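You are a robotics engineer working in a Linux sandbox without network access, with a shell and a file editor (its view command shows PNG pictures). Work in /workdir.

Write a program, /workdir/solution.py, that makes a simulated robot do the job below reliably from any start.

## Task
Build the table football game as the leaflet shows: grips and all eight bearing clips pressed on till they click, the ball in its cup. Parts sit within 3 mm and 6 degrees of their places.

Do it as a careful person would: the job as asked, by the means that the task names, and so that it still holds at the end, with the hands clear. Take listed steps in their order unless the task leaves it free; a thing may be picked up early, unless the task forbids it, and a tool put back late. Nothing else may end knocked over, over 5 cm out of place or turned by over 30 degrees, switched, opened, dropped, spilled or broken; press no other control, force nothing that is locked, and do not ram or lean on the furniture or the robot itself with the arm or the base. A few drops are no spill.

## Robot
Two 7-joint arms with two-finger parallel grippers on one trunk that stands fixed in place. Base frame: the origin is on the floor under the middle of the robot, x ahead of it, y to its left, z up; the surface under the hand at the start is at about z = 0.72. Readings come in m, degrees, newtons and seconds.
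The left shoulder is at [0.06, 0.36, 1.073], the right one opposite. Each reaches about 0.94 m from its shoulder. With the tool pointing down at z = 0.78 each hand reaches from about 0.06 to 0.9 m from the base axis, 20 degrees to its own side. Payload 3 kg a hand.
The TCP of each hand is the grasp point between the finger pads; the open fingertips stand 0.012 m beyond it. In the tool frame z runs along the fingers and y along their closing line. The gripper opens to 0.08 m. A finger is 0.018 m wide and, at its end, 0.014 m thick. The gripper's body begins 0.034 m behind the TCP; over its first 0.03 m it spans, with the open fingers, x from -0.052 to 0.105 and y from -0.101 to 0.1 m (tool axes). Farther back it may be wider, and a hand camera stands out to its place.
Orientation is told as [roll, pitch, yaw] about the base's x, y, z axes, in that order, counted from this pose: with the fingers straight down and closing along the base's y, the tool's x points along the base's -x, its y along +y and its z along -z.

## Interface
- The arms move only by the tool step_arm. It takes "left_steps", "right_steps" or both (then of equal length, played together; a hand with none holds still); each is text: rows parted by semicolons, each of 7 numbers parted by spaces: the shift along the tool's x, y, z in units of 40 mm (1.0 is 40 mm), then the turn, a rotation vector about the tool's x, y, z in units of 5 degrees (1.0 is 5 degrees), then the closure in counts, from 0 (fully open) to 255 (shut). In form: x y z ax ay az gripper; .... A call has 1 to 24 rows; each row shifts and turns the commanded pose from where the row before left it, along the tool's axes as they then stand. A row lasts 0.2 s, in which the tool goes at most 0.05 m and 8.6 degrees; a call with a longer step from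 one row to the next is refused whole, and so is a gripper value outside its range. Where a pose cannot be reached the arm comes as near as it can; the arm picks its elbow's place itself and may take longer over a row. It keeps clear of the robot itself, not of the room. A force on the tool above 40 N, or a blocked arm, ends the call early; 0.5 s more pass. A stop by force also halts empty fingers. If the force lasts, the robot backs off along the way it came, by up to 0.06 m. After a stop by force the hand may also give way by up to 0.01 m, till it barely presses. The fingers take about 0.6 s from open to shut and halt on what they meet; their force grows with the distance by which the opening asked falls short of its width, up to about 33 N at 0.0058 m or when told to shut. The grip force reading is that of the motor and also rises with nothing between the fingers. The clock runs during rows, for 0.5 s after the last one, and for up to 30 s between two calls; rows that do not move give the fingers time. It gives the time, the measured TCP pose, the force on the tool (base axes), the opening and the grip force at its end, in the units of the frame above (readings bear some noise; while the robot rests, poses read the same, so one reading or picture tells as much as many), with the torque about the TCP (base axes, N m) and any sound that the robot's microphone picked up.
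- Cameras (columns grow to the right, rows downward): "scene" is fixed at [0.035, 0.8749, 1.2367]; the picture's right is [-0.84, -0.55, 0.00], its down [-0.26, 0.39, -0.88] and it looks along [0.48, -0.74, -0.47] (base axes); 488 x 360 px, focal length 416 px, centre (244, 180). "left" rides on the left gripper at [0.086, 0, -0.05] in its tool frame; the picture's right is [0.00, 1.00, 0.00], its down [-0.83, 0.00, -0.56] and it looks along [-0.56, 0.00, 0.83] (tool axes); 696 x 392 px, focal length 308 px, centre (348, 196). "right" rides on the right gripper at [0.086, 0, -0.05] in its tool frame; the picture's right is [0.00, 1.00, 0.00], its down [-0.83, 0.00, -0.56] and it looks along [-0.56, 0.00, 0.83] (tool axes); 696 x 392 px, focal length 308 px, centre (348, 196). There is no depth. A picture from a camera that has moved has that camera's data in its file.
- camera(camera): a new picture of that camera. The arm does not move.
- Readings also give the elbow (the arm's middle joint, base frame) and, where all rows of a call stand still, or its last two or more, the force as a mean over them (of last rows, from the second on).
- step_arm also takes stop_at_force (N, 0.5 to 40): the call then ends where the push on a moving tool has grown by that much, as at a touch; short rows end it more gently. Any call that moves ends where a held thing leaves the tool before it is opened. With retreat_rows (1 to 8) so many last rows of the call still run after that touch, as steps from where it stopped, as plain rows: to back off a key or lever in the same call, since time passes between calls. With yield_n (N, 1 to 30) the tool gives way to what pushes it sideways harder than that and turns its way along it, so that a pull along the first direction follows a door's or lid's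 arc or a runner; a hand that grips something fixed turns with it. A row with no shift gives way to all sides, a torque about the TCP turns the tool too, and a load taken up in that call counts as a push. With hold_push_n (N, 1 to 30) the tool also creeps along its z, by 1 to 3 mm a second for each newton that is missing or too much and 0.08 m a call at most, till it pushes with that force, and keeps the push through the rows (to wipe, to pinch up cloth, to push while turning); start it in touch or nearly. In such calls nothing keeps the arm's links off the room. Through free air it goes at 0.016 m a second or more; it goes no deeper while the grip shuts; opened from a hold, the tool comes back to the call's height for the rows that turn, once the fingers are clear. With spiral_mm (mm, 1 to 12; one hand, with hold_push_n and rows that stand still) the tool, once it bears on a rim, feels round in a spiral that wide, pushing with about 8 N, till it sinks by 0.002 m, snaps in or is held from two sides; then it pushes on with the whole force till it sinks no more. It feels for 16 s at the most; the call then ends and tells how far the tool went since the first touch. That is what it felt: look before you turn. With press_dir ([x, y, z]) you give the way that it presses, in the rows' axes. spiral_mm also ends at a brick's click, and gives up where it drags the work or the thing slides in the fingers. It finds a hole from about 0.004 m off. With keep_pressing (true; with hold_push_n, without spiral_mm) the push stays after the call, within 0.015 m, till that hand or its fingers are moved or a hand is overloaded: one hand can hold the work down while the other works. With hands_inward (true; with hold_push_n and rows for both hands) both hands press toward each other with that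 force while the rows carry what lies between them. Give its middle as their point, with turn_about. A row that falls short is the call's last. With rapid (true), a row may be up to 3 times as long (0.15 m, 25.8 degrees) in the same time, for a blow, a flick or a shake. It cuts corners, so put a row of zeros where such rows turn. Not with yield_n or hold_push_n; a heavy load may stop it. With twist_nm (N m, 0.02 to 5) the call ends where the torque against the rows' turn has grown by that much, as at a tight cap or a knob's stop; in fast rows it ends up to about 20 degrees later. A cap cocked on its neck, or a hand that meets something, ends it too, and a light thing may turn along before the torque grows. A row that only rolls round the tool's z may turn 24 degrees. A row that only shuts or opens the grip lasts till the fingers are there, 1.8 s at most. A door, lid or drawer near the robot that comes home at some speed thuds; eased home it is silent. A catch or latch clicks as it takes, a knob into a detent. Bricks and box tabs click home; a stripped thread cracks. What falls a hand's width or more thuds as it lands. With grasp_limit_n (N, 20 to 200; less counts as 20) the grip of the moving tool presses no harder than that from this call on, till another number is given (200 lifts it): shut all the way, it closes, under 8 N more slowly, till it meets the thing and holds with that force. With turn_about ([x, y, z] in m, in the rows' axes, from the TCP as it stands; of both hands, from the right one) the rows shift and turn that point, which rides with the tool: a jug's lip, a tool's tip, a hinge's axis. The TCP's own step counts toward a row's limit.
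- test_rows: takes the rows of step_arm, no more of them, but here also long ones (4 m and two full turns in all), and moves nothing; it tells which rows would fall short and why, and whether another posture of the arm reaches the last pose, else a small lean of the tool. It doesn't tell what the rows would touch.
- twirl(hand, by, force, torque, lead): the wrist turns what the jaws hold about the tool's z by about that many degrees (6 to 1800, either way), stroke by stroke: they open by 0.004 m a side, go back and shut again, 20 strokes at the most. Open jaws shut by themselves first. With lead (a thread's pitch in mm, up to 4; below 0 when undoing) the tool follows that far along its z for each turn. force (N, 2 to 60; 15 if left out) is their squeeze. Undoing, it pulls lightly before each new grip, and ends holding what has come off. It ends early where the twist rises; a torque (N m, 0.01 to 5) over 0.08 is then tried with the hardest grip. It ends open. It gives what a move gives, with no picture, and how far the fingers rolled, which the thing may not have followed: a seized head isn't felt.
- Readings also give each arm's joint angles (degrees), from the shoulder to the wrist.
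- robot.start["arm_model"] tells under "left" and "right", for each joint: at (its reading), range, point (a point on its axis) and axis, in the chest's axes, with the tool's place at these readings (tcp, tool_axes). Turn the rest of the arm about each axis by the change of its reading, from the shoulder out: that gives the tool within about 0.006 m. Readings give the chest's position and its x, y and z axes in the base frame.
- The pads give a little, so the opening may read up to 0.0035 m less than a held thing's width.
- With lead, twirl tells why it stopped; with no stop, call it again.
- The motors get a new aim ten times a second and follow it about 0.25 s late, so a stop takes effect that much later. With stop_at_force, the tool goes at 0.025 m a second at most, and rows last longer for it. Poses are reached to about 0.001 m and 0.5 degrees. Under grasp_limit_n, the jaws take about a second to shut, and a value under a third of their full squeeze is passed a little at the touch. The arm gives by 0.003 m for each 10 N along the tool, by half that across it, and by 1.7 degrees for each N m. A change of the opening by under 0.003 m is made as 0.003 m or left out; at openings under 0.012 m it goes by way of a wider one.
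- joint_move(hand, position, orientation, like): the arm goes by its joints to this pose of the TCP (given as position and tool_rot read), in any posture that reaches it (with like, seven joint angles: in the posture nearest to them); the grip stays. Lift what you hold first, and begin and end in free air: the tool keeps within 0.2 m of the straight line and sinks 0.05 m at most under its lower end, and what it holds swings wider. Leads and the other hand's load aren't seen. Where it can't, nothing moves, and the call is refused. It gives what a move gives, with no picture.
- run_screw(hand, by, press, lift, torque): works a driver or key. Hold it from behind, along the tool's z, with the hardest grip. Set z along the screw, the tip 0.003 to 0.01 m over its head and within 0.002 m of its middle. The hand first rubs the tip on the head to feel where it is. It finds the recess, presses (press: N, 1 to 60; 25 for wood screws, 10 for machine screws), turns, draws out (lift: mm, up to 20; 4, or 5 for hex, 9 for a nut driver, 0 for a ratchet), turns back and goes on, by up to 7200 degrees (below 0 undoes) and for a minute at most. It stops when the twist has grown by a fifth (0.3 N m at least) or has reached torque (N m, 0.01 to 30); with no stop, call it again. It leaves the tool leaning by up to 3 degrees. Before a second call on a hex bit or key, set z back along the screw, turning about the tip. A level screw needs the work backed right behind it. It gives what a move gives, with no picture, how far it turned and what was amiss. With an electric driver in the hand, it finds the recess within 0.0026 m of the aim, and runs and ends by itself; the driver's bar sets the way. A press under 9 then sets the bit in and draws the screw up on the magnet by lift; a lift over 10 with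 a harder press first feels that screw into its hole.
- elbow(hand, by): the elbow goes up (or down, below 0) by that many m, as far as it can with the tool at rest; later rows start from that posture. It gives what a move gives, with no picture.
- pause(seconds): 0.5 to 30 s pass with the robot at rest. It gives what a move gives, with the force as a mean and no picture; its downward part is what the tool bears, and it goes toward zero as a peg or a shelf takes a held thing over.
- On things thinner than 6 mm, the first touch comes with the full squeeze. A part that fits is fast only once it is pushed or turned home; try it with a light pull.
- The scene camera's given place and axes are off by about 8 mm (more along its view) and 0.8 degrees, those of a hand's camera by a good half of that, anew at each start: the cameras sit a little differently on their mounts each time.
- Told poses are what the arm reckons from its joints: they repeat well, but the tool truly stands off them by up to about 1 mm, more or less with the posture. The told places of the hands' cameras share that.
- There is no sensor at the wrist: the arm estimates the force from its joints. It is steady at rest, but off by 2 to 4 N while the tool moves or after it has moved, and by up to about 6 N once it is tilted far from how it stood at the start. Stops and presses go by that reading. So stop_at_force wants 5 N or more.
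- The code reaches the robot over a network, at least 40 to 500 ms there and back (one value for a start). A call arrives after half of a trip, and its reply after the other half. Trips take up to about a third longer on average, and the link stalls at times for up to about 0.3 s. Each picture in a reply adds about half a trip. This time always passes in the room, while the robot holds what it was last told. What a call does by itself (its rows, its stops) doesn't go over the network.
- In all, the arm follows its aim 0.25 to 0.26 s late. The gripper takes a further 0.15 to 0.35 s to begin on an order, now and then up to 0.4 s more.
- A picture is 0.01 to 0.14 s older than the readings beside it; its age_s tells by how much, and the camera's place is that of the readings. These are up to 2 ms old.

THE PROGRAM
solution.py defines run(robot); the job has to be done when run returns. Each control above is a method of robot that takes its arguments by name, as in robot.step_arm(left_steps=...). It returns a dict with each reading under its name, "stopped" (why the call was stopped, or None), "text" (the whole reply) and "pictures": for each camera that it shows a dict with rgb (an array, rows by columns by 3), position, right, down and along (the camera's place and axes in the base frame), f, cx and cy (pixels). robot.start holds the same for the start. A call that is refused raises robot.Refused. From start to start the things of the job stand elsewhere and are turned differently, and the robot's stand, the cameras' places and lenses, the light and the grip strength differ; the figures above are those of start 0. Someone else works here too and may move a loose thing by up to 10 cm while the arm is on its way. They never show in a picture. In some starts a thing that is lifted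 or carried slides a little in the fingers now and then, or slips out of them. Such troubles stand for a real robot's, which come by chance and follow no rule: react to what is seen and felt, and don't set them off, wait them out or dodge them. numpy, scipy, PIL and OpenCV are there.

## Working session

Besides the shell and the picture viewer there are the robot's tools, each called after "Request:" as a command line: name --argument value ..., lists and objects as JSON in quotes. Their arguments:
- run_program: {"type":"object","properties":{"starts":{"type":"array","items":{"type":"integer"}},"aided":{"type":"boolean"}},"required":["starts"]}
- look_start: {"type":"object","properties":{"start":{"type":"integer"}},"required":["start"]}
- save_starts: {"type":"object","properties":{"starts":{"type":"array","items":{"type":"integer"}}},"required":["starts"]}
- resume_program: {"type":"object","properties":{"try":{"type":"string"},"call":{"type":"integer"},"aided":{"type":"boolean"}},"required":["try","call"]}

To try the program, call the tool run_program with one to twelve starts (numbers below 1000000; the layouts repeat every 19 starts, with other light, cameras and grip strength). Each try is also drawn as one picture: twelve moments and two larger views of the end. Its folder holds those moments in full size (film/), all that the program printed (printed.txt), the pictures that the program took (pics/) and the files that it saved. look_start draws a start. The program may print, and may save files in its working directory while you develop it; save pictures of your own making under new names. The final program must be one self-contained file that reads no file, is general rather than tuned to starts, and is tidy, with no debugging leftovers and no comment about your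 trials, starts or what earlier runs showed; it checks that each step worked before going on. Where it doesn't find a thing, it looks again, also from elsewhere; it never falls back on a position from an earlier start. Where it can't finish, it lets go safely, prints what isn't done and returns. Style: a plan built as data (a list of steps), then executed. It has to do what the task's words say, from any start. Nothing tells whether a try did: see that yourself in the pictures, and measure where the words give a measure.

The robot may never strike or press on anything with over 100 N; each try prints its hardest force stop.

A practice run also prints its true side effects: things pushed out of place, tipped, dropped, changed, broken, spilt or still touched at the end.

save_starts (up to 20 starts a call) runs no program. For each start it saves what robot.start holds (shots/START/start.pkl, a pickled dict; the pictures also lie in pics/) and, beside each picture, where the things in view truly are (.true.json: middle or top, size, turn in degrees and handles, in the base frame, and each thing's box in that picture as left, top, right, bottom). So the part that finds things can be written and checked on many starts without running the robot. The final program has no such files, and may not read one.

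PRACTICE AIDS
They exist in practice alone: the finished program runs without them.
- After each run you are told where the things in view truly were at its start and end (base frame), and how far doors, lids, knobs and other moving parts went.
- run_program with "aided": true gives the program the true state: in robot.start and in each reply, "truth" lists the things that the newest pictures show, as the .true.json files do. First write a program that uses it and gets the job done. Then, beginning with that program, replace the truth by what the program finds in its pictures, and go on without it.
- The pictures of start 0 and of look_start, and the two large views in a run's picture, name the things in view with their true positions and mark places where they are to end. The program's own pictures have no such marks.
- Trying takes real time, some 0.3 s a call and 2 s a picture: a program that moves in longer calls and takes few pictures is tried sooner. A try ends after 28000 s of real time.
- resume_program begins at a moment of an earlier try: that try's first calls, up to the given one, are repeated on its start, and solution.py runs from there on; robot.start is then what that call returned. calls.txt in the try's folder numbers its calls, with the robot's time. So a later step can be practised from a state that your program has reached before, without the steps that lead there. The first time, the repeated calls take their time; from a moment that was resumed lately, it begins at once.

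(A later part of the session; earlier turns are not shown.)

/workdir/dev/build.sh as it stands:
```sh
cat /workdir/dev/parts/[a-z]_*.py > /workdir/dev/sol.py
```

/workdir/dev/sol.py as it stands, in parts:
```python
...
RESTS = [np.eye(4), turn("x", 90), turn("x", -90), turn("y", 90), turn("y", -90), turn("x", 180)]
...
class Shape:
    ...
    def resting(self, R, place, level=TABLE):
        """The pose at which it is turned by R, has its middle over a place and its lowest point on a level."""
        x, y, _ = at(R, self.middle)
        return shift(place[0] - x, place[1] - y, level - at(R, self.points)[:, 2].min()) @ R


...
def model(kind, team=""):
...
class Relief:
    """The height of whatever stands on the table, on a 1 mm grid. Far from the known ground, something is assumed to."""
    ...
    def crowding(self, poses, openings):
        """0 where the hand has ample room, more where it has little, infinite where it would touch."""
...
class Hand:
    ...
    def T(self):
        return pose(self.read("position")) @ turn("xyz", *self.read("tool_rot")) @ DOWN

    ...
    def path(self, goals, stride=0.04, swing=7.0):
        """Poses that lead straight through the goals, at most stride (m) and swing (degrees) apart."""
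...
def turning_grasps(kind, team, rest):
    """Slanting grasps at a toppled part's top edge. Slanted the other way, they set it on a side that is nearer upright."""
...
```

```bash
cd /workdir; cat dev/parts/e_arm.py
```

```text
# ---------------------------------------------------------------- arms

CAMERA = shift(0.0855, 0, -0.0505) @ turn("y", -34.1) @ turn("z", 90)
PAD = 3 * MM


def gazing(target, distance, yaw, slant):
    """The tool pose at which the hand camera looks at a point, slant degrees off the vertical."""
    camera = tool((0, 0, 0), yaw, 34.1 - slant) @ CAMERA
    return tool(target - distance * camera[:3, 2] - camera[:3, 3], yaw, 34.1 - slant)


class Chain:
    """The kinematics of one arm; all methods work on stacks of postures (radians)."""

    SEEDS = np.radians([[a, -20 if a else 0, -a, 130, -a, 50, wrist] for a in (0, 60, -60) for wrist in (-160, -45, 70)])

    def __init__(self, arm_model, chest):
        self.zero, self.limits = np.radians(arm_model["at"]), np.radians(arm_model["range"]).T
        self.axes, self.points = np.array(arm_model["axis"]), np.array(arm_model["point"]) + chest
        self.axes /= np.linalg.norm(self.axes, axis=1, keepdims=True)
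        self.tool = pose(np.array(arm_model["tcp"]) + chest,
                         Rotation.from_matrix(np.transpose(arm_model["tool_axes"])).as_matrix())

    def forward(self, Q):
        """The tool's poses, and the joints' axes and points."""
        T, axes, points = np.tile(np.eye(4), (len(Q), 1, 1)), [], []
        for axis, point, angles in zip(self.axes, self.points, (Q - self.zero).T):
            axes.append(T[:, :3, :3] @ axis)
            points.append(T[:, :3, :3] @ point + T[:, :3, 3])
            T[:, :3, :3] = T[:, :3, :3] @ Rotation.from_rotvec(np.outer(angles, axis)).as_matrix()
            T[:, :3, 3] = points[-1] - T[:, :3, :3] @ point
        return T @ self.tool, np.stack(axes, 1), np.stack(points, 1)

    def strain(self, Q):
        """How twisted and how near their limits the joints are, and the slope of that."""
        low, high = np.maximum(0, 1 - (Q - self.limits[0]) / 0.4), np.maximum(0, 1 - (self.limits[1] - Q) / 0.4)
        weights = np.array([0.1, 0, 0.25, 0, 0.25, 0, 0])
        return (weights * Q ** 2 + 4 * (low ** 3 + high ** 3)).sum(1), 2 * weights * Q + 30 * (high ** 2 - low ** 2)

    def settle(self, goals, Q, rounds=35):
        """Postures near Q that reach the goals, and their strain (infinite where they fall short)."""
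        for left in range(rounds, 0, -1):
            T, axes, points = self.forward(Q)
            turns = Rotation.from_matrix(goals[:, :3, :3] @ T[:, :3, :3].transpose(0, 2, 1)).as_rotvec()
            miss = np.c_[goals[:, :3, 3] - T[:, :3, 3], 0.3 * turns][..., None]
            Jt = np.concatenate([np.cross(axes, T[:, None, :3, 3] - points), 0.3 * axes], 2)
            J = Jt.transpose(0, 2, 1)
            ease = -np.clip(0.08 * self.strain(Q)[1], -0.2, 0.2)[..., None] * (left > 5)
            step = (Jt @ np.linalg.solve(J @ Jt + 1e-5 * np.eye(6), miss - J @ ease) + ease)[..., 0]
            step /= np.maximum(1, np.abs(step).max(1, keepdims=True) / 0.4)
            Q = np.clip(Q + step, self.limits[0] + 0.03, self.limits[1] - 0.03)
        return Q, np.where(np.linalg.norm(miss, axis=(1, 2)) < 0.002, self.strain(Q)[0], np.inf)

    def solve(self, goals):
        """The least strained posture for each goal."""
        count = len(self.SEEDS)
        Q, strain = self.settle(np.repeat(goals, count, 0), np.tile(self.SEEDS, (len(goals), 1)))
        best = strain.reshape(-1, count).argmin(1) + count * np.arange(len(goals))
        return Q[best], strain[best]


def filled(solids, spacing):
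    """Points all through four-sided solids."""
    points = []
    for solid in solids:
        corners = solid.points[[0, 1, 3, 2, 4, 5, 7, 6]].reshape(2, 2, 2, 3)
        for axis in range(3):
            count = int(np.linalg.norm(np.diff(corners, axis=axis), axis=-1).max() / spacing) + 2
            corners = np.linspace(corners.take(0, axis), corners.take(1, axis), count, axis=axis)
        points.append(corners.reshape(-1, 3))
    return np.vstack(points)


BODY = filled([Solid(rectangle(-20, 20, -101, 101, -34), rectangle(-32, 32, -104, 104, -115), "white"),
               box(-53, -28, -17, 17, -83, -44, "black"), box(75, 113, -16, 16, -85, -49, "black"),
               box(25, 75, -6, 6, -105, -72, "black")], 0.012)
BODY = np.vstack([BODY, filled([box(-60, 60, -75, 75, -230, -115, "white")], 0.04)])


@cache
def finger_points(opening_mm):
    inner = opening_mm / 2
    return filled([solid for y in (-1, 1) for solid in (
        box(-9, 9, y * inner, y * (inner + 14.5), -5, 12, "black"),
        Solid(rectangle(-9, 9, y * (inner + 8), y * (inner + 14.5), -5),
              rectangle(-12, 12, y * (inner + 14), y * (inner + 32), -34), "white"))], 0.004)


class Relief:
    """The height of whatever stands on the table, on a 1 mm grid. Far from the known ground, something is assumed to."""

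    CORNER, SIZE = np.array([0.0, -1.0]), (1400, 2000)

    def __init__(self, scene, ground=None):
        self.heights, self.grown = np.full(self.SIZE, TABLE, np.float32), {}
        if ground is not None:
            self.heights += 0.08
            cv2.polylines(self.heights, [self.hull(ground)], True, TABLE, 220)
            cv2.fillConvexPoly(self.heights, self.hull(ground), TABLE)
        bodies = [at(T, solid.points) for shape, T in scene for solid in shape.solids]
        for points in sorted(bodies, key=lambda points: points[:, 2].max()):
            cv2.fillConvexPoly(self.heights, self.hull(points), float(points[:, 2].max()))

    def hull(self, points):
        return cv2.convexHull(np.round((points[:, :2] - self.CORNER)[:, ::-1] / MM).astype(np.int32))

    def free_spots(self, ground, near, count=24):
        """Points of the known ground with much room around them and not far from a point."""
        room, headroom = (cv2.distanceTransform((self.heights < TABLE + height).astype(np.uint8), cv2.DIST_L2, 3)[::10, ::10]
                          for height in (0.002, 0.03))
        inside = cv2.fillConvexPoly(np.zeros(self.SIZE, np.uint8), self.hull(ground), 1)[::10, ::10]
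        places = np.moveaxis(np.indices(room.shape), 0, -1) * 0.01 + self.CORNER
        merit = np.minimum(room, 55) / 12 + np.minimum(headroom, 125) / 25 - np.linalg.norm(places - near[:2], axis=2) / 0.12
        merit[(room < 36) | (cv2.erode(inside, np.ones((3, 3))) == 0)] = -np.inf
        spots = []
        while len(spots) < count and merit.max() > -np.inf:
            spots.append(places[np.unravel_index(merit.argmax(), merit.shape)])
            merit[np.linalg.norm(places - spots[-1], axis=2) < 0.045] = -np.inf
        return spots

    def clearance(self, poses, points, margin_mm):
        """For each pose, how high the points stay over the relief widened by the margin."""
        if margin_mm not in self.grown:
            self.grown[margin_mm] = cv2.dilate(self.heights, np.ones((2 * margin_mm + 1,) * 2))
        placed = points @ poses[:, :3, :3].transpose(0, 2, 1) + poses[:, None, :3, 3]
        cells = np.clip(((placed[..., :2] - self.CORNER) / MM + 0.5).astype(int), 0, np.subtract(self.SIZE, 1))
        return (placed[..., 2] - self.grown[margin_mm][cells[..., 0], cells[..., 1]]).min(1)

    def crowding(self, poses, openings):
        """0 where the hand has ample room, more where it has little, infinite where it would touch."""
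        cost, openings = np.zeros(len(poses)), np.round(np.divide(openings, MM))
        for opening, (finger_margin, body_margin, price) in product(np.unique(openings), ((1, 5, np.inf), (3, 9, 1.0), (6, 16, 0.3))):
            free = np.flatnonzero(np.isfinite(cost) & (openings == opening))
            touches = ((self.clearance(poses[free], finger_points(opening), finger_margin) < 1.5 * MM)
                       | (self.clearance(poses[free], BODY, body_margin) < (body_margin - 1) * MM))
            cost[free[touches]] += price
        return cost


class Hand:
    """One arm with its gripper and camera. aim is the pose that it was last told, T the measured one."""

    def __init__(self, robot, readings, side):
        self.robot, self.readings, self.side = robot, readings, side
        self.chain = Chain(readings["arm_model"][side], readings["chest position"])
        self.mount_error, self.closure = np.eye(4), 0
        self.aim, self.held = self.T, None
        self.parked = self.clicked = False

    def read(self, name):
        return np.array(self.readings[f"{self.side}_{name}"])

    @property
    def T(self):
        return pose(self.read("position")) @ turn("xyz", *self.read("tool_rot")) @ DOWN

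    @property
    def opening(self):
        return float(self.read("grip_width"))

    @property
    def force(self):
        return self.read("contact_force")

    @property
    def slipped(self):
        return bool(self.held) and self.opening < self.held.grasp.least

    def load(self):
        """The held part, as a scene."""
        return [(self.held.shape, self.T @ self.held.T)] if self.held else []

    def call(self, control, **arguments):
        try:
            reply = getattr(self.robot, control)(**arguments)
        except self.robot.Refused as refusal:
            raise Refusal(f"{control} was refused: {refusal}") from refusal
        self.readings.update(reply)
        self.clicked |= any(sound in str(reply.get("heard")) for sound in ("snap", "click"))
        return reply

    def path(self, goals, stride=0.04, swing=7.0):
        """Poses that lead straight through the goals, at most stride (m) and swing (degrees) apart."""
        poses = []
        for start, goal in zip([self.aim, *goals], goals):
            distance, angle = gap(start, goal)
            count = int(max(distance / stride, angle / swing)) + 1
            poses += [start @ nudge(twist(inv(start) @ goal) * k / count) for k in range(1, count + 1)]
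        return poses

    def play(self, poses, **options):
        """Runs one row for each pose, in several calls if they are many; gives the last reply."""
        for first in range(0, len(poses), 24):
            way = [self.aim, *poses[first:first + 24]]
            rows = [twist(inv(a) @ b) / np.repeat([0.04, 5 * DEG], 3) for a, b in zip(way, way[1:])]
            text = "; ".join(" ".join(f"{value:.5f}" for value in row) + f" {self.closure}" for row in rows)
            reply = self.call("step_arm", **{f"{self.side}_steps": text}, **options)
            self.aim = way[-1]
            if reply["stopped"]:
                fine, here = [a @ nudge(twist(inv(a) @ b) * k) for a, b in zip(way, way[1:]) for k in np.linspace(0, 1, 200)], self.T
                self.aim = min(fine, key=lambda T: np.linalg.norm(T[:3, 3] - here[:3, 3]))
                break
        return reply

    def move(self, *goals, stride=0.04, settle=False):
        """Through free air."""
        self.parked = False
        reply = self.play(self.path(goals, stride) + [goals[-1]] * (2 if settle else 0))
        distance, angle = gap(self.T, goals[-1])
        if reply["stopped"] or distance > 0.012 or angle > 4:
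            self.aim = self.T
            raise Trouble(f"the {self.side} hand fell short by {distance / MM:.0f} mm ({reply['stopped']})")

    def feel(self, goal, stride=0.02, force=6):
        """Slowly toward a goal; tells whether a touch ended it."""
        self.parked = False
        return bool(self.play(self.path([goal], stride), stop_at_force=force)["stopped"])

    def approach(self, goal):
        """Slowly through a narrow place. A single touch may be noise in the force."""
        if self.feel(goal, force=8) and self.feel(goal, force=8):
            raise Trouble(f"the {self.side} hand has met something")

    def set_opening(self, opening, now=True):
        self.closure = int(np.clip(round(255 * (1 - opening / 0.08)), 0, 255))
        if now:
            self.play([self.aim])

    def swing_to(self, goal, posture):
        """By the joints, in the given posture."""
        self.parked = False
        orientation = Rotation.from_matrix((goal @ DOWN)[:3, :3]).as_euler("xyz", degrees=True)
        reply = self.call("joint_move", hand=self.side, position=goal[:3, 3].tolist(),
                          orientation=orientation.tolist(), like=np.degrees(posture).tolist())
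        self.aim = self.T if reply["stopped"] else goal
        if reply["stopped"]:
            raise Trouble(f"the {self.side} arm was stopped: {reply['stopped']}")

    def view(self, picture=None):
        picture = picture or self.call("camera", camera=self.side)["pictures"][self.side]
        return View(picture, self.mount_error, [(fingers_model(self.opening), self.T)])
```

```bash
cd /workdir; cat dev/parts/g_shop.py
```

```text
# ---------------------------------------------------------------- the table and what is on it

LOOSE = {"goal", "grip", "clip", "ring", "ball"}
STOCK = {("goal", "red"): 1, ("goal", "blue"): 1, ("grip", "red"): 2, ("grip", "blue"): 2, ("clip", ""): 8,
         ("ball", ""): 1, **dict.fromkeys(SLOTS, 1)}
SAFE_LEVEL, TRAVEL_LEVEL = TABLE + 0.095, TABLE + 0.15


class Workshop:
    """Keeps track of everything on the table and moves the hands over it."""

    def __init__(self, robot):
        self.readings = dict(robot.start)
        self.hands = [Hand(robot, self.readings, side) for side in SIDES]
        self.frame = None
        self.built = {}      # step: its part, in the frame's axes
        self.things = []
        self.ground = None   # points that are known to lie on the table
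        self.edge = 0.0      # how far ahead the table begins
        self.fallen = set()  # names of parts that may lie in any way
        self.disproved = []  # places where a close look found nothing
        self.drawn = set()   # the frame or racks, once they have been drawn aside
        self.last_trip = (self.hands[0], self.hands[0].T)
        self.bad_trips = []  # hands and poses at which the present step has had trouble
        self.upset = False

    def game(self, T=None):
        T = self.frame.T if T is None else T
        return [(self.frame.shape, T)] + [(part.shape, T @ part.T) for part in self.built.values()]

    def scene(self, without=None):
        return scene_of(thing for thing in self.things if thing is not without) + (self.game() if self.frame else [])

    def relief(self, without=None):
        ground = self.ground if without is None else np.vstack([self.ground, without.middle])
        return Relief(self.scene(without), ground)

    def other(self, hand):
        return self.hands[1 - self.hands.index(hand)]

    def hand_for(self, point):
        return self.hands[int(point[1] < 0)]

    # ---- moving

    def effort(self, hand, poses, room, lift=0.13):
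        """room plus what it costs the arm to reach poses from above; infinite where it cannot."""
        across = -SIDES[hand.side] * poses[:, 1, 3]
        cost = room + np.where(across < 0.34, 6 * np.maximum(across - 0.1, 0), np.inf)
        for bad_hand, bad in self.bad_trips:
            alike = (poses[:, :3, :3] * bad[:3, :3]).sum((1, 2)) > 2.7
            cost += 1.5 * (bad_hand is hand) * alike * (np.linalg.norm(poses[:, :2, 3] - bad[:2, 3], axis=1) < 0.03)
        free = np.isfinite(cost)
        if free.any():
            postures, strain = hand.chain.solve(poses[free])
            cost[free] += np.maximum(strain, hand.chain.settle(raised(poses[free], lift), postures, 12)[1])
        return cost

    @staticmethod
    def bulk(hand):
        return np.vstack([BODY, finger_points(80)] + ([at(hand.held.T, hand.held.shape.points)] if hand.held else []))

    def hover(self, hand, goal):
        """The pose over a goal at which the hand and its load pass over everything but the leaflet."""
        return raised(goal, max(0.03, SAFE_LEVEL - at(goal, self.bulk(hand))[:, 2].min()))

    def travel(self, hand, goal, alone=True, settle=True):
        """Up, over by the joints, and down to the goal."""
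        if alone and not self.other(hand).parked:
            self.park(self.other(hand))
        self.last_trip = hand, goal
        relief, here, points = self.relief(), hand.aim, self.bulk(hand)
        distance, angle = gap(here, goal)
        if distance < 0.04 and angle < 20 and relief.clearance(np.array([here, goal]), points, 10).min() > 0:
            hand.move(goal, settle=settle)
            return
        postures = np.vstack([np.radians(hand.read("joint angles")), hand.chain.solve(goal[None])[0]])
        for level in np.arange(TRAVEL_LEVEL, TABLE + 0.45, 0.025):
            ends = np.array([raised(T, max(0, level - T[2, 3])) for T in (here, goal)])
            (start, end), strain = hand.chain.settle(ends, postures, 15)
            path = hand.chain.forward(np.linspace(start, end, 30))[0]
            if np.isfinite(strain[1]) and relief.clearance(path, points, 15).min() > 0.025:
                break
        else:
            raise Trouble(f"there is no clear way for the {hand.side} hand")
        if ends[0][2, 3] > here[2, 3] + 0.003:
            hand.move(ends[0])
        try:
            hand.swing_to(ends[1], end)
        except Refusal:
            for T, posture in zip(path[9::10], np.linspace(start, end, 30)[9::10]):
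                hand.swing_to(T, posture)
        hand.move(goal, settle=settle)

    def park(self, hand):
        self.travel(hand, tool((0.4, SIDES[hand.side] * 0.54, 1.04)), alone=False)
        hand.parked = True

    def hidden(self, thing, T):
        """The share of a thing that other things hide from the camera of a hand at T."""
        eye = (T @ CAMERA)[:3, 3]
        return (cast(self.scene(thing), eye, at(thing.T, thing.shape.points) - eye)[0] < 0.97).mean()

    def look_at(self, hand, target, distances, yaws, slants, subject=None):
        """A picture of a point from the handiest of some directions, or None if there is none."""
        poses = np.array([gazing(np.array(target), *way) for way in product(np.atleast_1d(distances), yaws, slants)])
        clear = self.relief().clearance(poses, self.bulk(hand), 20) > 0.03
        room = np.where(clear, 0.08 * np.arange(len(poses)), np.inf)
        if subject:
            room[clear] += [3 * self.hidden(subject, T) for T in poses[clear]]
        cost = self.effort(hand, poses, room, lift=max(0, TRAVEL_LEVEL - poses[:, 2, 3].min()))
        if cost.min() > 6:
            return None
        if not hand.held:
            hand.set_opening(0.08, now=False)
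        self.travel(hand, poses[cost.argmin()])
        return hand.view()

    # ---- looking

    def survey(self):
        """Finds the frame, calibrates both cameras on it and lists what lies on the table."""
        views = {hand: [hand.view(self.readings["pictures"][hand.side])] for hand in self.hands}
        places = [T for T in (find_frame(seen[0]) for seen in views.values()) if T is not None]
        self.frame = Thing("frame", "", places[0]) if places else None
        self.things = [find_leaflet([seen[0] for seen in views.values()], self.scene())]
        if not places:
            self.find_frame_again(self.hands[0])
        overviews = []
        for hand in self.hands:
            side = SIDES[hand.side]
            views[hand] += self.calibrate(hand)
            for ahead, slants in ((-0.04, (8, 16, 24)), (0.22, (24, 32, 40))):
                target = (self.frame.T[0, 3] + ahead, side * 0.36, TABLE)
                overviews.append(self.look_at(hand, target, 0.41, (0, side * 15), slants))
            views[hand][0].T = views[hand][0].told @ hand.mount_error
        overviews, witnesses = [view for view in overviews if view], sum(views.values(), [])
        self.edge = find_edge(overviews + witnesses, self.frame)
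        log('edge', self.edge)  # DBG
        self.things = []
        self.note(find_things(overviews, self.game(), {"rack"}, witnesses))
        self.things.append(find_leaflet(overviews + witnesses, self.scene()))
        self.note(find_things(overviews, self.scene(), LOOSE, witnesses))
        self.search(lambda: all(self.missing(name) <= 0 for name in STOCK))

    def calibrate(self, hand):
        side = SIDES[hand.side]
        for _ in range(3):
            middle = self.frame.T[:3, 3]
            views = [self.look_at(hand, middle, distance, [side * yaw for yaw in yaws], slants) for distance, yaws, slants in (
                (0.27, (40, 25), (36, 45, 28)), (0.34, (0, -20), (5, 15, 25)),
                (0.27, (-85, -70), (25, 15, 35)), (0.3, (-160, -145), (10, 0, 20)))]
            views = [view for view in views if view]
            mount_error, T, worst = calibrate(views, self.frame.T)
            log('calibrated', hand.side, len(views), twist(mount_error) * 1000, T[:3, 3], heading(T), worst)  # DBG
            if len(views) > 2 and worst < 8:
                hand.mount_error, self.frame.T = mount_error, T
                return views
            self.find_frame_again(hand)
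        raise Trouble(f"the {hand.side} camera could not be calibrated")

    def plausible(self, thing):
        """Whether a find lies on the work place and is no mistake that has been made before."""
        racks = [rack.T[1, 3] for rack in self.stock(("rack", ""))]
        middle = np.mean(racks) if len(racks) == 2 else self.frame.T[1, 3]
        x, y, _ = thing.middle
        again = thing.score < 0.75 and any(np.linalg.norm(thing.middle - place) < 0.015 for place in self.disproved)
        return self.edge - 0.005 < x < 1.0 and abs(y - middle) < 0.58 and not again and (thing.kind != "rack" or len(racks) < 2)

    def note(self, things):
        for thing in sorted(things, key=lambda thing: -thing.score):
            if self.plausible(thing):
                self.things.append(thing)
        log('noted', ' '.join(f'{t.team[:1]}{t.kind}:{t.score:.2f}@{t.T[0,3]*1000:.0f},{t.T[1,3]*1000:.0f}' + ('' if t in self.things else '(no)') for t in things))  # DBG
        if self.ground is None or not self.built:
            sure = [self.frame] + [thing for thing in self.things if thing.kind in ("rack", *LOOSE) and thing.score > 0.7]
            self.ground = np.vstack([at(thing.T, thing.shape.points) for thing in sure] + ([] if self.ground is None else [self.ground]))
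            self.ground[:, 0] = np.maximum(self.ground[:, 0], self.edge + 0.04)

    def stock(self, name, least=0.5):
        return [thing for thing in self.things if thing.name == name and thing.score > least]

    def missing(self, name, least=0.7):
        """How many parts of a name are not accounted for."""
        return STOCK[name] - len(self.stock(name, least)) - sum(part.name == name for part in self.built.values())

    def search(self, enough, start=None, turn_by=0):
        """Looks the table over, piece by piece and outward from a point, till there is enough."""
        start = self.frame.T[:3, 3] if start is None else start
        points = self.frame.T[:2, 3] + list(product((0, -0.2, 0.2), (0.2, -0.2, 0.42, -0.42, 0)))
        for point in sorted(points, key=lambda point: np.linalg.norm(point - start[:2])):
            if enough():
                return
            self.look_again(point, turn_by)

    def look_again(self, point, turn_by=0):
        """Brings the list of things up to date around a point."""
        hand = self.hand_for(point)
        side = SIDES[hand.side]
        views = [self.look_at(hand, (*point[:2], TABLE), 0.3, [side * (yaw + turn_by) for yaw in yaws], (15, 25, 5, 35, 45))
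                 for yaws in ((-90, -70, -110), (0, 20, -20))]
        views = [view for view in views if view]
        for view in views:  # DBG
            show(view, self.scene(), 'again')  # DBG
        if any(self.frame_has_moved(view) for view in views):
            self.find_frame_again(hand)
        for thing in [thing for thing in self.things if thing.kind != "leaflet" and np.linalg.norm(thing.middle[:2] - point[:2]) < 0.25]:
            steady = thing.kind not in LOOSE and thing.name not in self.fallen
            if confirm(thing, views, self.scene(thing)) < (0.25 if steady else 0.4):
                log('gone', thing.kind, thing.T[:3, 3], thing.score)  # DBG
                self.things.remove(thing)
        for name in sorted(self.fallen):
            for _ in range(self.missing(name)):
                thing = find_fallen(views, self.scene(), *name)
                if not thing or not self.plausible(thing):
                    break
                self.examine(thing)
        self.note(find_things(views, self.scene(), {"rack"}))
        for thing in sorted(find_things(views, self.scene(), LOOSE), key=lambda thing: -thing.score):
            wanted = thing.name in STOCK and self.missing(thing.name) > 0
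            if wanted and self.fallen and self.plausible(thing):
                self.examine(thing)
            elif wanted or thing.score > 0.7:
                self.note([thing])

    def examine(self, thing):
        """Looks closely, from all round, at a part that may lie in any way, and lists what is there in its place."""
        hand, size = self.hand_for(thing.middle), np.ptp(thing.shape.points)
        self.things = [other for other in self.things if other is not thing and not (other.kind in LOOSE and overlaps(other, [thing]))]
        self.things.append(thing)
        views = [self.look_at(hand, thing.middle, np.add((0.13, 0.18), size / 2), SIDES[hand.side] * np.add(yaw, (0, 22, -22)), (45, 33, 20), thing)
                 for yaw in (-160, -80, 0, 75)]
        self.things.remove(thing)
        views = [view for view in views if view]
        found = len(views) > 1 and find_fallen(views, self.scene(), *thing.name, thing)
        log('examined', thing.name, thing.middle, thing.rest, len(views), '->', *((found.middle, found.rest, found.score, found.lead, tilt_truth(hand, found)) if found else ()))  # DBG
        for view in views:  # DBG
            show(view, scene_of([found or thing]), f'exam{views.index(view)}')  # DBG
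        if found:
            self.things.append(found)
        else:
            self.disproved.append(thing.middle)

    def find_frame_again(self, hand):
        side = SIDES[hand.side]
        x, y = self.frame.T[:2, 3] if self.frame else (0.55, 0)
        for target, yaws in (((x, y), (-60, -90, -30, 0)), ((x, y), (0, 30)), ((0.45, 0), (-30, 0)), ((0.7, 0), (-90, -120))):
            view = self.look_at(hand, (*target, TABLE), 0.38, [side * yaw for yaw in yaws], (15, 25, 34))
            T = view and find_frame(view, self.built.values())
            if T is not None:
                self.frame = self.frame or Thing("frame", "", T)
                self.frame.T = T
                log('frame found again', T[:3, 3], heading(T))  # DBG
                return
        raise Trouble("the frame is not to be seen")

    def fit_frame(self, view, load=()):
        others = [*scene_of(self.things), *self.game()[1:], *load]
        return fit([view], self.frame.shape, self.frame.T, spread(3, 1, 0.15, 1.5), (12, 8, 5, 3, 2, 2), others)

    def frame_has_moved(self, view):
        result = self.fit_frame(view)
        return result.count > 150 and result.score < (0.5 if result.count > 300 else 0.3)

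    def measure_frame(self, hand, view):
        """The frame's pose as a close view has it, or None if the frame was not where it had been."""
        result = self.fit_frame(view, hand.load())
        if result.count < 350:
            facing = heading(hand.aim @ DOWN)
            target = (self.frame.T[:3, 3] + [*hand.aim[:2, 3], TABLE + 0.1]) / 2
            view = self.look_at(hand, target, 0.24, facing + np.array([0, 30, -30, 180]), (30, 20, 40, 10)) or view
            result = self.fit_frame(view, hand.load())
        log('frame', f'{result.score:.2f}', result.count, twist(inv(self.frame.T) @ result.T) * 1000)  # DBG
        show(view, self.game(result.T) + hand.load(), 'frame')  # DBG
        if result.score < 0.6 or result.count < 200:
            self.find_frame_again(hand)
            return None
        self.frame.T = levelled(result.T)
        return result.T

    def inspect(self, thing, view):
        """Measures a loose thing in a close view; tells whether it is there and is what it was taken for."""
        others = self.scene(thing)
        before = thing.T  # DBG

        def rough(shape, T):
            return fit([view], shape, T, spread(xy=4, yaw=10), (12, 8, 5, 3, 2), others, pose(thing.middle))

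        best = rough(thing.shape, thing.T)
        if best.score < 0.8 and thing.kind in LOOSE:
            turned = [rough(thing.shape, about(thing.middle, turn("z", yaw)) @ thing.T) for yaw in (20, -20, 45, -45, 90)]
            best = max(best, *turned, key=lambda result: result.score)
        if thing.kind == "clip":
            ring = rough(model("ring"), shift(*thing.middle[:2], TABLE))
            if ring.score > best.score:
                thing.kind, best = "ring", ring
        thing.T, thing.score = best.T, 0
        confirm(thing, [view], others)
        log('inspect', thing.kind, f'{thing.score:.2f}', f'{thing.lead:.0f}', twist(inv(before) @ thing.T) * 1000)  # DBG
        show(view, [(thing.shape, thing.T)], thing.kind)  # DBG
        return thing.score > 0.55
```

```bash
cd /workdir; cat dev/parts/d_find.py; cat dev/t_stuck.py
```

```text
# ---------------------------------------------------------------- finding things

FLAT = spread(xy=8, yaw=20)

# Per paint: the kinds that a blob of it may be, the blob's area in mm^2, and the maps that the scan uses.
BLOBS = [("wood", ["rack"], 3000, 40000),
         ("red", ["goal", "grip"], 400, 9000), ("blue", ["goal", "grip"], 400, 9000),
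         ("black", ["clip", "ring"], 150, 3500), ("white", ["ball"], 100, 900)]
YAWS = {"frame": range(0, 360, 6), "rack": range(0, 180, 6), "ring": [0], "ball": [0], **dict.fromkeys(MEN, range(0, 180, 10))}
TWO_WAYS = {"goal", "grip", *MEN}


def blobs(view, colour, least, most, bridge=5):
    """Middle pixel and radius (m) of the patches of a colour map."""
    mask = cv2.morphologyEx((colour > 0.5).astype(np.uint8), cv2.MORPH_OPEN, np.ones((3, 3)))
    count, _, stats, middles = cv2.connectedComponentsWithStats(closed(mask, bridge))
    for middle, area in zip(middles[1:], stats[1:, cv2.CC_STAT_AREA]):
        depth = view.project(view.on_level(middle, TABLE + 0.015)[0])[1]
        area *= (depth / view.f / MM) ** 2
        if depth < 0.65 and least < area < most:
            yield middle, np.sqrt(area / np.pi) * MM


def best_guesses(view, maps, pixel, radius, kind, team, rests=RESTS[:1], height=0.0):
    """The three poses of one kind of thing that cover a blob best, if any does; its middle is at least at a height."""
    shape, guesses = model(kind, team), []
    for rest, yaw in product(rests, YAWS.get(kind, range(0, 180, 15))):
        T = shape.resting(turn("z", yaw) @ rest, (0, 0))
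        middle = at(T, shape.middle)
        guesses.append(pose(view.on_level(pixel, max(middle[2], height))[0] - middle) @ T)
    reach, grain = (0.05, 0.002) if kind in MEN else (0.8 * radius, radius / 17)
    ranked = scan(view, maps, shape, guesses, reach, grain)
    ranked = scan(view, maps, shape, [T for _, T in ranked[:4]], reach / 4, grain)
    return [T for score, T in ranked[:3] if score > 0.25]


def find_frame(view, fitted=()):
    """The frame's pose in a picture, or None; fitted holds what is built in, in the frame's axes."""
    free = ~view.covered(view.hand)
    maps = {name: view.colours[name] * free for name in ("green", "red", "blue")}
    results = [fit([view], model("frame"), T, spread(10, 6, 0.6, 8), (16, 12, 8, 5, 3, 2),
                   [(thing.shape, T @ thing.T) for thing in fitted])
               for pixel, radius in blobs(view, maps["green"], 3000, 60000, 15)
               for T in best_guesses(view, maps, pixel, 0.11, "frame", "")[:2]]
    best = max(results, key=lambda result: result.score, default=None)
    if best and best.score > 0.45 and best.count > 200:
        return levelled(best.T)
    return None


def identify(view, maps, pixel, radius, kind, team, others):
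    """The best pose of one kind of thing at a blob."""
    tries = best_guesses(view, maps, pixel, radius, kind, team)
    if kind in TWO_WAYS:
        tries += [T @ turn("z", 180) for T in tries[:1]]
    reaches = (12, 8, 5, 3, 2) if radius > 0.04 else (5, 3, 2)
    results = [fit([view], model(kind, team), T, FLAT, reaches, others) for T in tries]
    return max((Thing(kind, team, result.T, result.score * min(1, result.count / 12)) for result in results),
               key=lambda thing: thing.score, default=Thing(kind, team, np.eye(4)))


def rods_in(rack, views, others):
    """The rods that lie in a rack."""
    for place in rack.T @ RACK_SLOTS:
        view = max(views, key=lambda view: len(view.outline(model("striker", "red"), place, others).points))
        fits = {name: fit([view], model(*name), place, spread(xy=4, z=1, yaw=1), (8, 5, 3, 2), others) for name in SLOTS}
        name = max(fits, key=lambda name: likeness(view, model(*name), fits[name].T, others))
        rod = Thing(*name, fits[name].T)
        if confirm(rod, views, others) > 0.5:
            yield rod


def confirm(thing, views, others):
    """Refines a thing's pose, turns it the right way round and scores it, by the views that show it best."""
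    views = [view for view in views if view.inside(view.project(thing.middle)[0], 10)]

    def fits(T):
        return [fit([view], thing.shape, T, spread(xy=3, yaw=4), (7, 4, 3, 2), others) for view in views]

    def weight(view, result):
        return evidence(view, Thing(thing.kind, thing.team, result.T), others)

    results = fits(thing.T)
    if thing.kind in TWO_WAYS:
        turned = fits(thing.T @ turn("z", 180))
        thing.lead += sum(weight(view, one) - weight(view, other)
                          for view, one, other in zip(views, results, turned) if max(one.score, other.score) > 0.45)
        if thing.lead < 0:
            thing.T, thing.lead, results = thing.T @ turn("z", 180), -thing.lead, turned
    results.sort(key=lambda result: -result.score * result.count ** 0.5)
    results = [result for result in results if result.count > 15][:4]
    if results:
        thing.T, thing.score = results[0].T, np.mean([result.score for result in results])
    return thing.score


def find_things(views, known, wanted, witnesses=()):
    """New things of the wanted kinds; known is the scene so far, witnesses are further views."""
    found = []
    for (paint, kinds, least, most), view in product(BLOBS, views):
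        kinds = [kind for kind in kinds if kind in wanted]
        if not kinds:
            continue
        others = known + scene_of(found)
        free = 1 - cv2.dilate(view.covered(others + view.hand).astype(np.float32), np.ones((5, 5)))
        maps = {paint: view.colours[paint] * free}
        team = paint if paint in ("red", "blue") else ""
        for pixel, radius in blobs(view, maps[paint], least, most):
            options = [identify(view, maps, pixel, radius, kind, team, others) for kind in kinds]
            options = [thing for thing in options if thing.score > 0.3 and not overlaps(thing, found)]
            for thing in options:
                confirm(thing, [*views, *witnesses], others)
            best = max(options, key=lambda thing: thing.score, default=None)
            if best and best.score > 0.5:
                found.append(best)
                if best.kind == "rack":
                    found += rods_in(best, [*views, *witnesses], others + scene_of([best]))
    return found


# For parts that have fallen: the ways to lie that differ in outline, and the turns that leave the outline much alike.
LYING = {"goal": [[RESTS[k], turn("z", 180) @ RESTS[k]] for k in (0, 1, 3, 4, 5)], "clip": [[RESTS[k]] for k in (0, 3)],
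         "grip": [[RESTS[k]] for k in (0, 1)], "ball": [RESTS[:1]],
         **dict.fromkeys(MEN, [[turn("yx", roll, tilt) for tilt in (0, 14, -14, 30, -30)] for roll in (0, 45, -45, 87, -87)])}
ALIKE = {"goal": [turn(axis, 180) for axis in "xyz"], "clip": [turn("x", angle) for angle in (90, 180, 270)],
         "ball": [], **dict.fromkeys(("grip", *MEN), [turn("z", 180)])}


def free_fit(views, kind, team, T, reaches, others):
    """A fit in all six directions; what then lies about flat on the table is taken to lie just so."""
    thing = Thing(kind, team, T)
    freedom = spread(6, 6, 0, 0) if kind == "ball" else spread(6, 6, 5, 8)
    thing.T = fit(views, thing.shape, T, freedom, reaches, others, pose(thing.middle)).T
    distance, angle = gap(thing.T @ pose(thing.shape.middle), thing.flat() @ pose(thing.shape.middle))
    if kind not in MEN and distance < 0.005 and angle < 10:
        thing.T, freedom = thing.flat(), FLAT
    result = fit(views, thing.shape, thing.T, freedom, (3, 2), others, pose(thing.middle))
    thing.T, thing.score = result.T, result.score * min(1, result.count / 30)
    return thing


def find_fallen(views, known, kind, team, guess=None):
    """The likeliest part of one kind that lies in any way and maybe on top of something, or None; near a guess if there is one."""
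    paint, options = team or {"clip": "black", "ball": "white"}[kind], []
    least, most = (60, 1500) if kind in MEN else next(sizes for name, _, *sizes in BLOBS if name == paint)
    maps = [{name: unexplained(view, known, name) for name in (paint, "black")[:1 + (kind in MEN)]} for view in views]
    heights = TABLE + np.arange(0.005, 0.11, 0.002)

    def near(points):
        return not guess or np.linalg.norm(points - guess.middle, axis=-1).min() < 0.015 + 0.4 * np.ptp(guess.shape.points)

    for view, own in zip(views, maps):
        for pixel, radius in blobs(view, own[paint], least, most):
            ray = np.vstack([view.on_level(pixel, height) for height in heights])
            if not near(ray) or any(np.linalg.norm(ray - thing.middle, axis=1).min() < max(radius, 0.05 * (kind in MEN))
                                    and thing.score > 0.8 for thing in options):
                continue
            votes = sum(cv2.remap(cv2.GaussianBlur(other[paint], (0, 0), 0.5 * radius * view.f / view.project(ray[0])[1]),
                                  np.float32(witness.project(ray)[0][None]), None, cv2.INTER_LINEAR)[0]
                        for witness, other in zip(views, maps) if witness is not view)
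            if np.max(votes) > 0.2:
                options += [free_fit(views, kind, team, T, (12, 8, 5, 3), known)
                            for rests, height in product(LYING[kind], (0, heights[votes.argmax()]))
                            for T in best_guesses(view, own, pixel, radius, kind, team, rests, height)[:1]]
    if guess:
        options.append(free_fit(views, kind, team, guess.T, (8, 5, 3), known))
    log('fallen options', sorted((round(float(t.score), 2) for t in options), reverse=True)[:8], len(options))  # DBG
    options = [thing for thing in options if thing.score > 0.4 and near(thing.middle)]
    if not options:
        return None
    best = max(options, key=lambda thing: thing.score ** 2 * max(1, sum(likeness(view, thing.shape, thing.T, known) for view in views)))
    options = [best] + [free_fit(views, kind, team, best.T @ about(best.shape.middle, R), (5, 3), known) for R in ALIKE[kind]]
    weights = [sum(evidence(view, thing, known) for view in views) + 1000 * thing.score * (kind == "clip") for thing in options]
    log('alike', [(t.rest, round(float(t.score), 2), round(float(w))) for t, w in zip(options, weights)])  # DBG
    best = options[np.argmax(weights)]
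    best.lead = max(weights) - sorted([-np.inf, *weights])[-2]
    return best if best.score > 0.5 and (kind != "clip" or best.lead > 50 or not guess) else None


def unexplained(view, known, paint):
    """A paint's colour map without the lines of a goal's net; undecided where the known scene has that paint too."""
    taken = cv2.dilate(np.float32((view.painted(known) == PAINT[paint]) | view.covered(view.hand)), np.ones((7, 7)))
    return np.minimum(closed(view.colours[paint], 5), 1 - 0.7 * taken)


def evidence(view, thing, others):
    """A measure by which poses of much the same outline can be compared."""
    if thing.kind == "grip":
        return bore_evidence(view, thing.T, others)
    if thing.kind == "clip":
        result = fit([view], thing.shape, thing.T, spread(xy=1, yaw=1), (3, 2), others, creases=True)
        return result.count * (2 * result.score - 1)
    net_line = 2 * MM * view.f / np.linalg.norm(view.eye - thing.middle)
    return likeness(view, thing.shape, thing.T, others, 1 + 2 * int(net_line) * (thing.kind == "goal"))


def find_edge(views, frame):
    """How far ahead the table begins: the line short of the frame across which the pictures change most."""
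    xs, ys = np.meshgrid(np.arange(0.1, frame.T[0, 3] - 0.12, 0.002), np.arange(-0.5, 0.5, 0.01), indexing="ij")
    changes = []
    for view in views:
        pixels, depth = view.project(np.stack([xs, ys, 0 * xs + TABLE], -1))
        logs = np.where(((depth > 0.05) & view.inside(pixels))[..., None], np.log(view.sample(pixels) + 8), np.nan)
        changes.append(np.abs(logs[6:] - logs[:-6]).sum(2))
    changes = np.hstack(changes)
    strength = [np.nanmedian(row) if np.isfinite(row).sum() > 30 else 0 for row in changes]
    return xs[3 + np.argmax(strength), 0]


def overlaps(thing, things):
    radius = np.ptp(thing.shape.points, axis=0)[:2].min()
    return any(np.linalg.norm(thing.middle - other.middle) < 0.8 * radius for other in things)


def calibrate(views, T):
    """How a camera sits on its mount, the frame's pose, and the worst misfit, from views of the frame."""
    x, slack = np.zeros(10), np.diag(spread(xy=0.25, z=0.25, tilt=0.04, yaw=0.04) ** 2)
    prior = np.r_[spread(5, 5, 0.5, 0.5), spread(20, 0.4, 0, 5)[[0, 1, 2, 5]]]

    def frame_pose(x):
        return pose(x[6:9]) @ T @ turn("z", x[9] / DEG)

    def misfits(x):
        for view, result in zip(views, results):
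            expected = view.T @ inv(view.told @ nudge(x[:6])) @ frame_pose(x)
            miss = np.r_[expected[:3, 3] - result.T[:3, 3], twist(expected @ inv(result.T))[3:]]
            yield np.linalg.solve(np.linalg.cholesky(np.linalg.inv(result.information + np.eye(6)) + slack), miss)

    for reaches in ((20, 14, 10, 7, 5, 3), (5, 3, 2, 2)):
        for view in views:
            view.T = view.told @ nudge(x[:6])
        results = [fit([view], model("frame"), frame_pose(x), spread(6, 6, 0.6, 1), reaches) for view in views]
        x = least_squares(lambda x: np.concatenate([*misfits(x), x / prior]), x, loss="soft_l1", x_scale=prior).x
    worst = max(np.abs(miss).max() + 10 * (result.score < 0.45) for miss, result in zip(misfits(x), results))
    return nudge(x[:6]), frame_pose(x), worst


# What is printed on the leaflet: the kind of mark, mm up the board, mm across it, and its weight.
PRINTS = [*(("line", up, np.linspace(-203, 203, 41), 1) for up in (11, 100, 189)),
          *(("line", up, np.linspace(-203, 203, 4), 2) for up in (33, 55, 78, 122, 144, 167)),
          ("green", 56, (3, -135), 40), ("green", 26, (108,), 20), ("green", 135, (135, 8, -134), 20)]


def find_leaflet(views, known):
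    """The pose at which the leaflet's grid and its drawn pitches lie best on the pictures."""
    cell, back, reach = 0.004, 16, 64
    xs, ys = np.meshgrid(np.arange(0.55, 1.4, cell), np.arange(-0.5, 0.5, cell), indexing="ij")
    votes = np.zeros((len(PRINTS), *xs.shape))
    for view in views:
        free = cv2.erode(np.float32(~view.covered(known + view.hand)), np.ones((9, 9)))
        light = np.log(cv2.GaussianBlur(view.image.mean(2), (0, 0), 0.7) + 8)
        lines = ramp(cv2.morphologyEx(light, cv2.MORPH_BLACKHAT, np.ones((5, 5))), 0.03, 0.1)
        maps = {name: cv2.GaussianBlur(marks * free, (0, 0), blur) - cv2.GaussianBlur(marks * free, (0, 0), 4 * blur)
                for name, marks, blur in (("line", lines, 1.2), ("green", view.colours["green"], 6))}
        for row, (name, up, _, weight) in zip(votes, PRINTS):
            pixels = view.project(np.stack([xs, ys, 0 * xs + TABLE + 0.866 * up * MM], -1))[0].astype(np.float32)
            row += weight * cv2.remap(maps[name], pixels, None, cv2.INTER_LINEAR)
    best = Thing("leaflet", "", np.eye(4), -np.inf)
    for yaw in range(-12, 13):
        total = 0
        for row, (_, up, places, _) in zip(votes, PRINTS):
            for across in places:
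                i, j = np.round(at(turn("z", yaw), [0.5 * up * MM, across * MM, 0])[:2] / cell).astype(int) + [back, reach]
                total = total + row[i:i + len(xs) - reach - back, j:j + len(xs[0]) - 2 * reach]
        i, j = np.unravel_index(total.argmax(), total.shape)
        if total[i, j] > best.score:
            best.T, best.score = shift(xs[i + back, 0], ys[0, j + reach], TABLE) @ turn("z", yaw), total[i, j]
    return best


import sys; sys.path.insert(0,'/workdir/dev')
from t_plan import *
import sol
sol.log=lambda *a: print(*a) if a[0]=='make way' else None
ims=[]
class D(Dry):
    def draw_aside(s,f,w,m): s.out+=f' DRAW {f.kind} {m[:2,3]}'; f.T=m@f.T; s.drawn.add(f)
    def choose_spot(s,hand,t,g,ways):
        r=super().choose_spot(hand,t,g,ways); print('  spot',hand.side,len(ways),None if r is None else r[:2,3]); return r
    def open_ways(s,t,g):
        r=super().open_ways(t,g); print('  open',len(g),len(r)); return r
for f in sys.argv[1:]:
    st=pickle.load(open(f'/workdir/runs/{f}/state_{states(f)[-1]}.pkl','rb'))
    class R: start=dict(st['readings']); Refused=Exception
    shop=D(R); shop.__dict__.update(st['shop']); step=PLAN[st['extra']]; print(f,step,shop.edge); shop.drawn=set()
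    H=cv2.convexHull(np.float32(shop.ground[:,:2]))[:,0]
    im=top(shop.scene(),.6,f,[np.c_[H,np.zeros(len(H))]])
    for p in Relief(shop.scene()+shop.to_come(),shop.ground).free_spots(shop.ground,shop.stock((step.kind,step.team))[0].middle): cv2.circle(im,(int((.65-p[1])*600),int((1-p[0])*600)),3,(0,255,0),-1)
    ims.append(im)
    try: shop.fetch(step); print('OK',shop.out)
    except Trouble as e: print(e,shop.out)
mont(ims,'/workdir/tmp/a.png',2,1,False,1)
```

```bash
cd /workdir; export OMP_NUM_THREADS=1 OPENBLAS_NUM_THREADS=1; cat dev/ed.py; sh dev/build.sh; cat > /tmp/q.py <<'E'
import sys; sys.path.insert(0,'/workdir/dev')
from sol import *
for kind,team in (("clip",""),("grip","red"),("goal","red")):
  for rest in range(1,6):
    gs=turning_grasps(kind,team,rest); sh=model(kind,team); T=sh.resting(RESTS[rest],(0.5,0))
    print(kind,rest,[(round(g.cost,1), bool(np.isfinite(Relief([]).crowding((T@g.T)[None],g.opening)[0]))) for g in gs])
E
python /tmp/q.py
```

```text
P='/workdir/dev/parts/'
import glob
def _p(p): return glob.glob(P+p+'_*.py')[0] if len(p)==1 else p
def sub(p,old,new):
    p=_p(p); s=open(p).read(); assert s.count(old)==1,(p,old,s.count(old)); open(p,'w').write(s.replace(old,new))
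def cut(p,start,end,new):
    p=_p(p); s=open(p).read(); a=s.index(start); b=s.index(end,a) if end else len(s); open(p,'w').write(s[:a]+new+s[b:])
clip 1 [(2.4, False), (2.7, True), (2.9, False), (2.6, True), (3.1, True)]
clip 2 [(2.6, True), (3.1, True), (2.4, False), (2.7, True), (2.9, False)]
clip 3 [(2.6, True), (3.1, True), (2.4, True), (2.7, True), (2.9, True)]
clip 4 [(2.4, True), (2.7, True), (2.9, True), (2.6, True), (3.1, True)]
clip 5 [(1.6, False), (2.6, True), (2.4, False), (3.1, True), (2.7, True), (2.7, True), (2.9, False), (2.6, True), (2.4, False), (3.1, True), (2.7, True), (2.9, False), (1.6, False), (2.6, True), (2.4, False), (3.1, True), (2.7, True), (2.7, True), (2.9, False), (2.6, True), (2.4, False), (3.1, True), (2.7, True), (2.9, False)]
grip 1 [(1.6, True), (2.6, True), (2.4, True), (3.1, True), (2.7, True), (2.7, True), (2.9, True), (1.6, True), (2.6, True), (2.4, True), (3.1, True), (2.7, True), (2.7, True), (2.9, True), (1.6, True), (2.6, True), (2.4, True), (3.1, True), (2.7, True), (2.7, True), (2.9, True), (1.6, True), (2.6, True), (2.4, True), (3.1, True), (2.7, True), (2.7, True), (2.9, True)]
grip 2 [(1.6, True), (2.6, True), (2.4, True), (3.1, True), (2.7, True), (2.7, True), (2.9, True), (1.6, True), (2.6, True), (2.4, True), (3.1, True), (2.7, True), (2.7, True), (2.9, True), (1.6, True), (2.6, True), (2.4, True), (3.1, True), (2.7, True), (2.7, True), (2.9, True), (1.6, True), (2.6, True), (2.4, True), (3.1, True), (2.7, True), (2.7, True), (2.9, True)]
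grip 3 [(1.6, False), (2.6, True), (2.4, False), (3.1, True), (2.7, True), (2.9, False), (1.8, True), (1.6, False), (2.6, True), (2.4, False), (3.1, True), (2.7, True), (2.7, True), (2.9, False), (1.6, False), (2.6, True), (2.4, False), (3.1, True), (2.7, True), (2.9, False), (1.8, True), (1.6, False), (2.6, True), (2.4, False), (3.1, True), (2.7, True), (2.7, True), (2.9, False)]
grip 4 [(1.6, False), (2.6, True), (2.4, False), (3.1, True), (2.7, True), (2.9, False), (1.8, True), (1.6, False), (2.6, True), (2.4, False), (3.1, True), (2.7, True), (2.7, True), (2.9, False), (1.6, False), (2.6, True), (2.4, False), (3.1, True), (2.7, True), (2.9, False), (1.8, True), (1.6, False), (2.6, True), (2.4, False), (3.1, True), (2.7, True), (2.7, True), (2.9, False)]
grip 5 [(1.6, False), (2.6, True), (2.4, False), (3.1, True), (2.7, True), (2.9, False), (1.8, True), (1.6, False), (2.6, True), (2.4, False), (3.1, True), (2.7, True), (2.7, True), (2.9, False), (1.6, False), (2.6, True), (2.4, False), (3.1, True), (2.7, True), (2.9, False), (1.8, True), (1.6, False), (2.6, True), (2.4, False), (3.1, True), (2.7, True), (2.7, True), (2.9, False)]
goal 1 [(1.6, True), (2.4, True), (2.7, True), (2.9, True), (1.8, True), (2.6, True), (3.1, True), (2.7, True)]
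goal 2 [(1.8, True), (2.6, True), (3.1, True), (2.7, True), (1.6, True), (2.4, True), (2.7, True), (2.9, True)]
goal 3 [(1.8, True), (2.6, True), (3.1, True), (2.7, True), (1.6, False), (2.4, True), (2.7, True), (2.9, True)]
goal 4 [(1.6, False), (2.4, True), (2.7, True), (2.9, True), (1.8, True), (2.6, True), (3.1, True), (2.7, True)]
goal 5 [(1.6, True), (2.6, True), (2.4, True), (3.1, True), (2.7, True), (2.7, True), (2.9, True), (1.6, True), (2.6, True), (2.4, True), (3.1, True), (2.7, True), (2.7, True), (2.9, True)]
```

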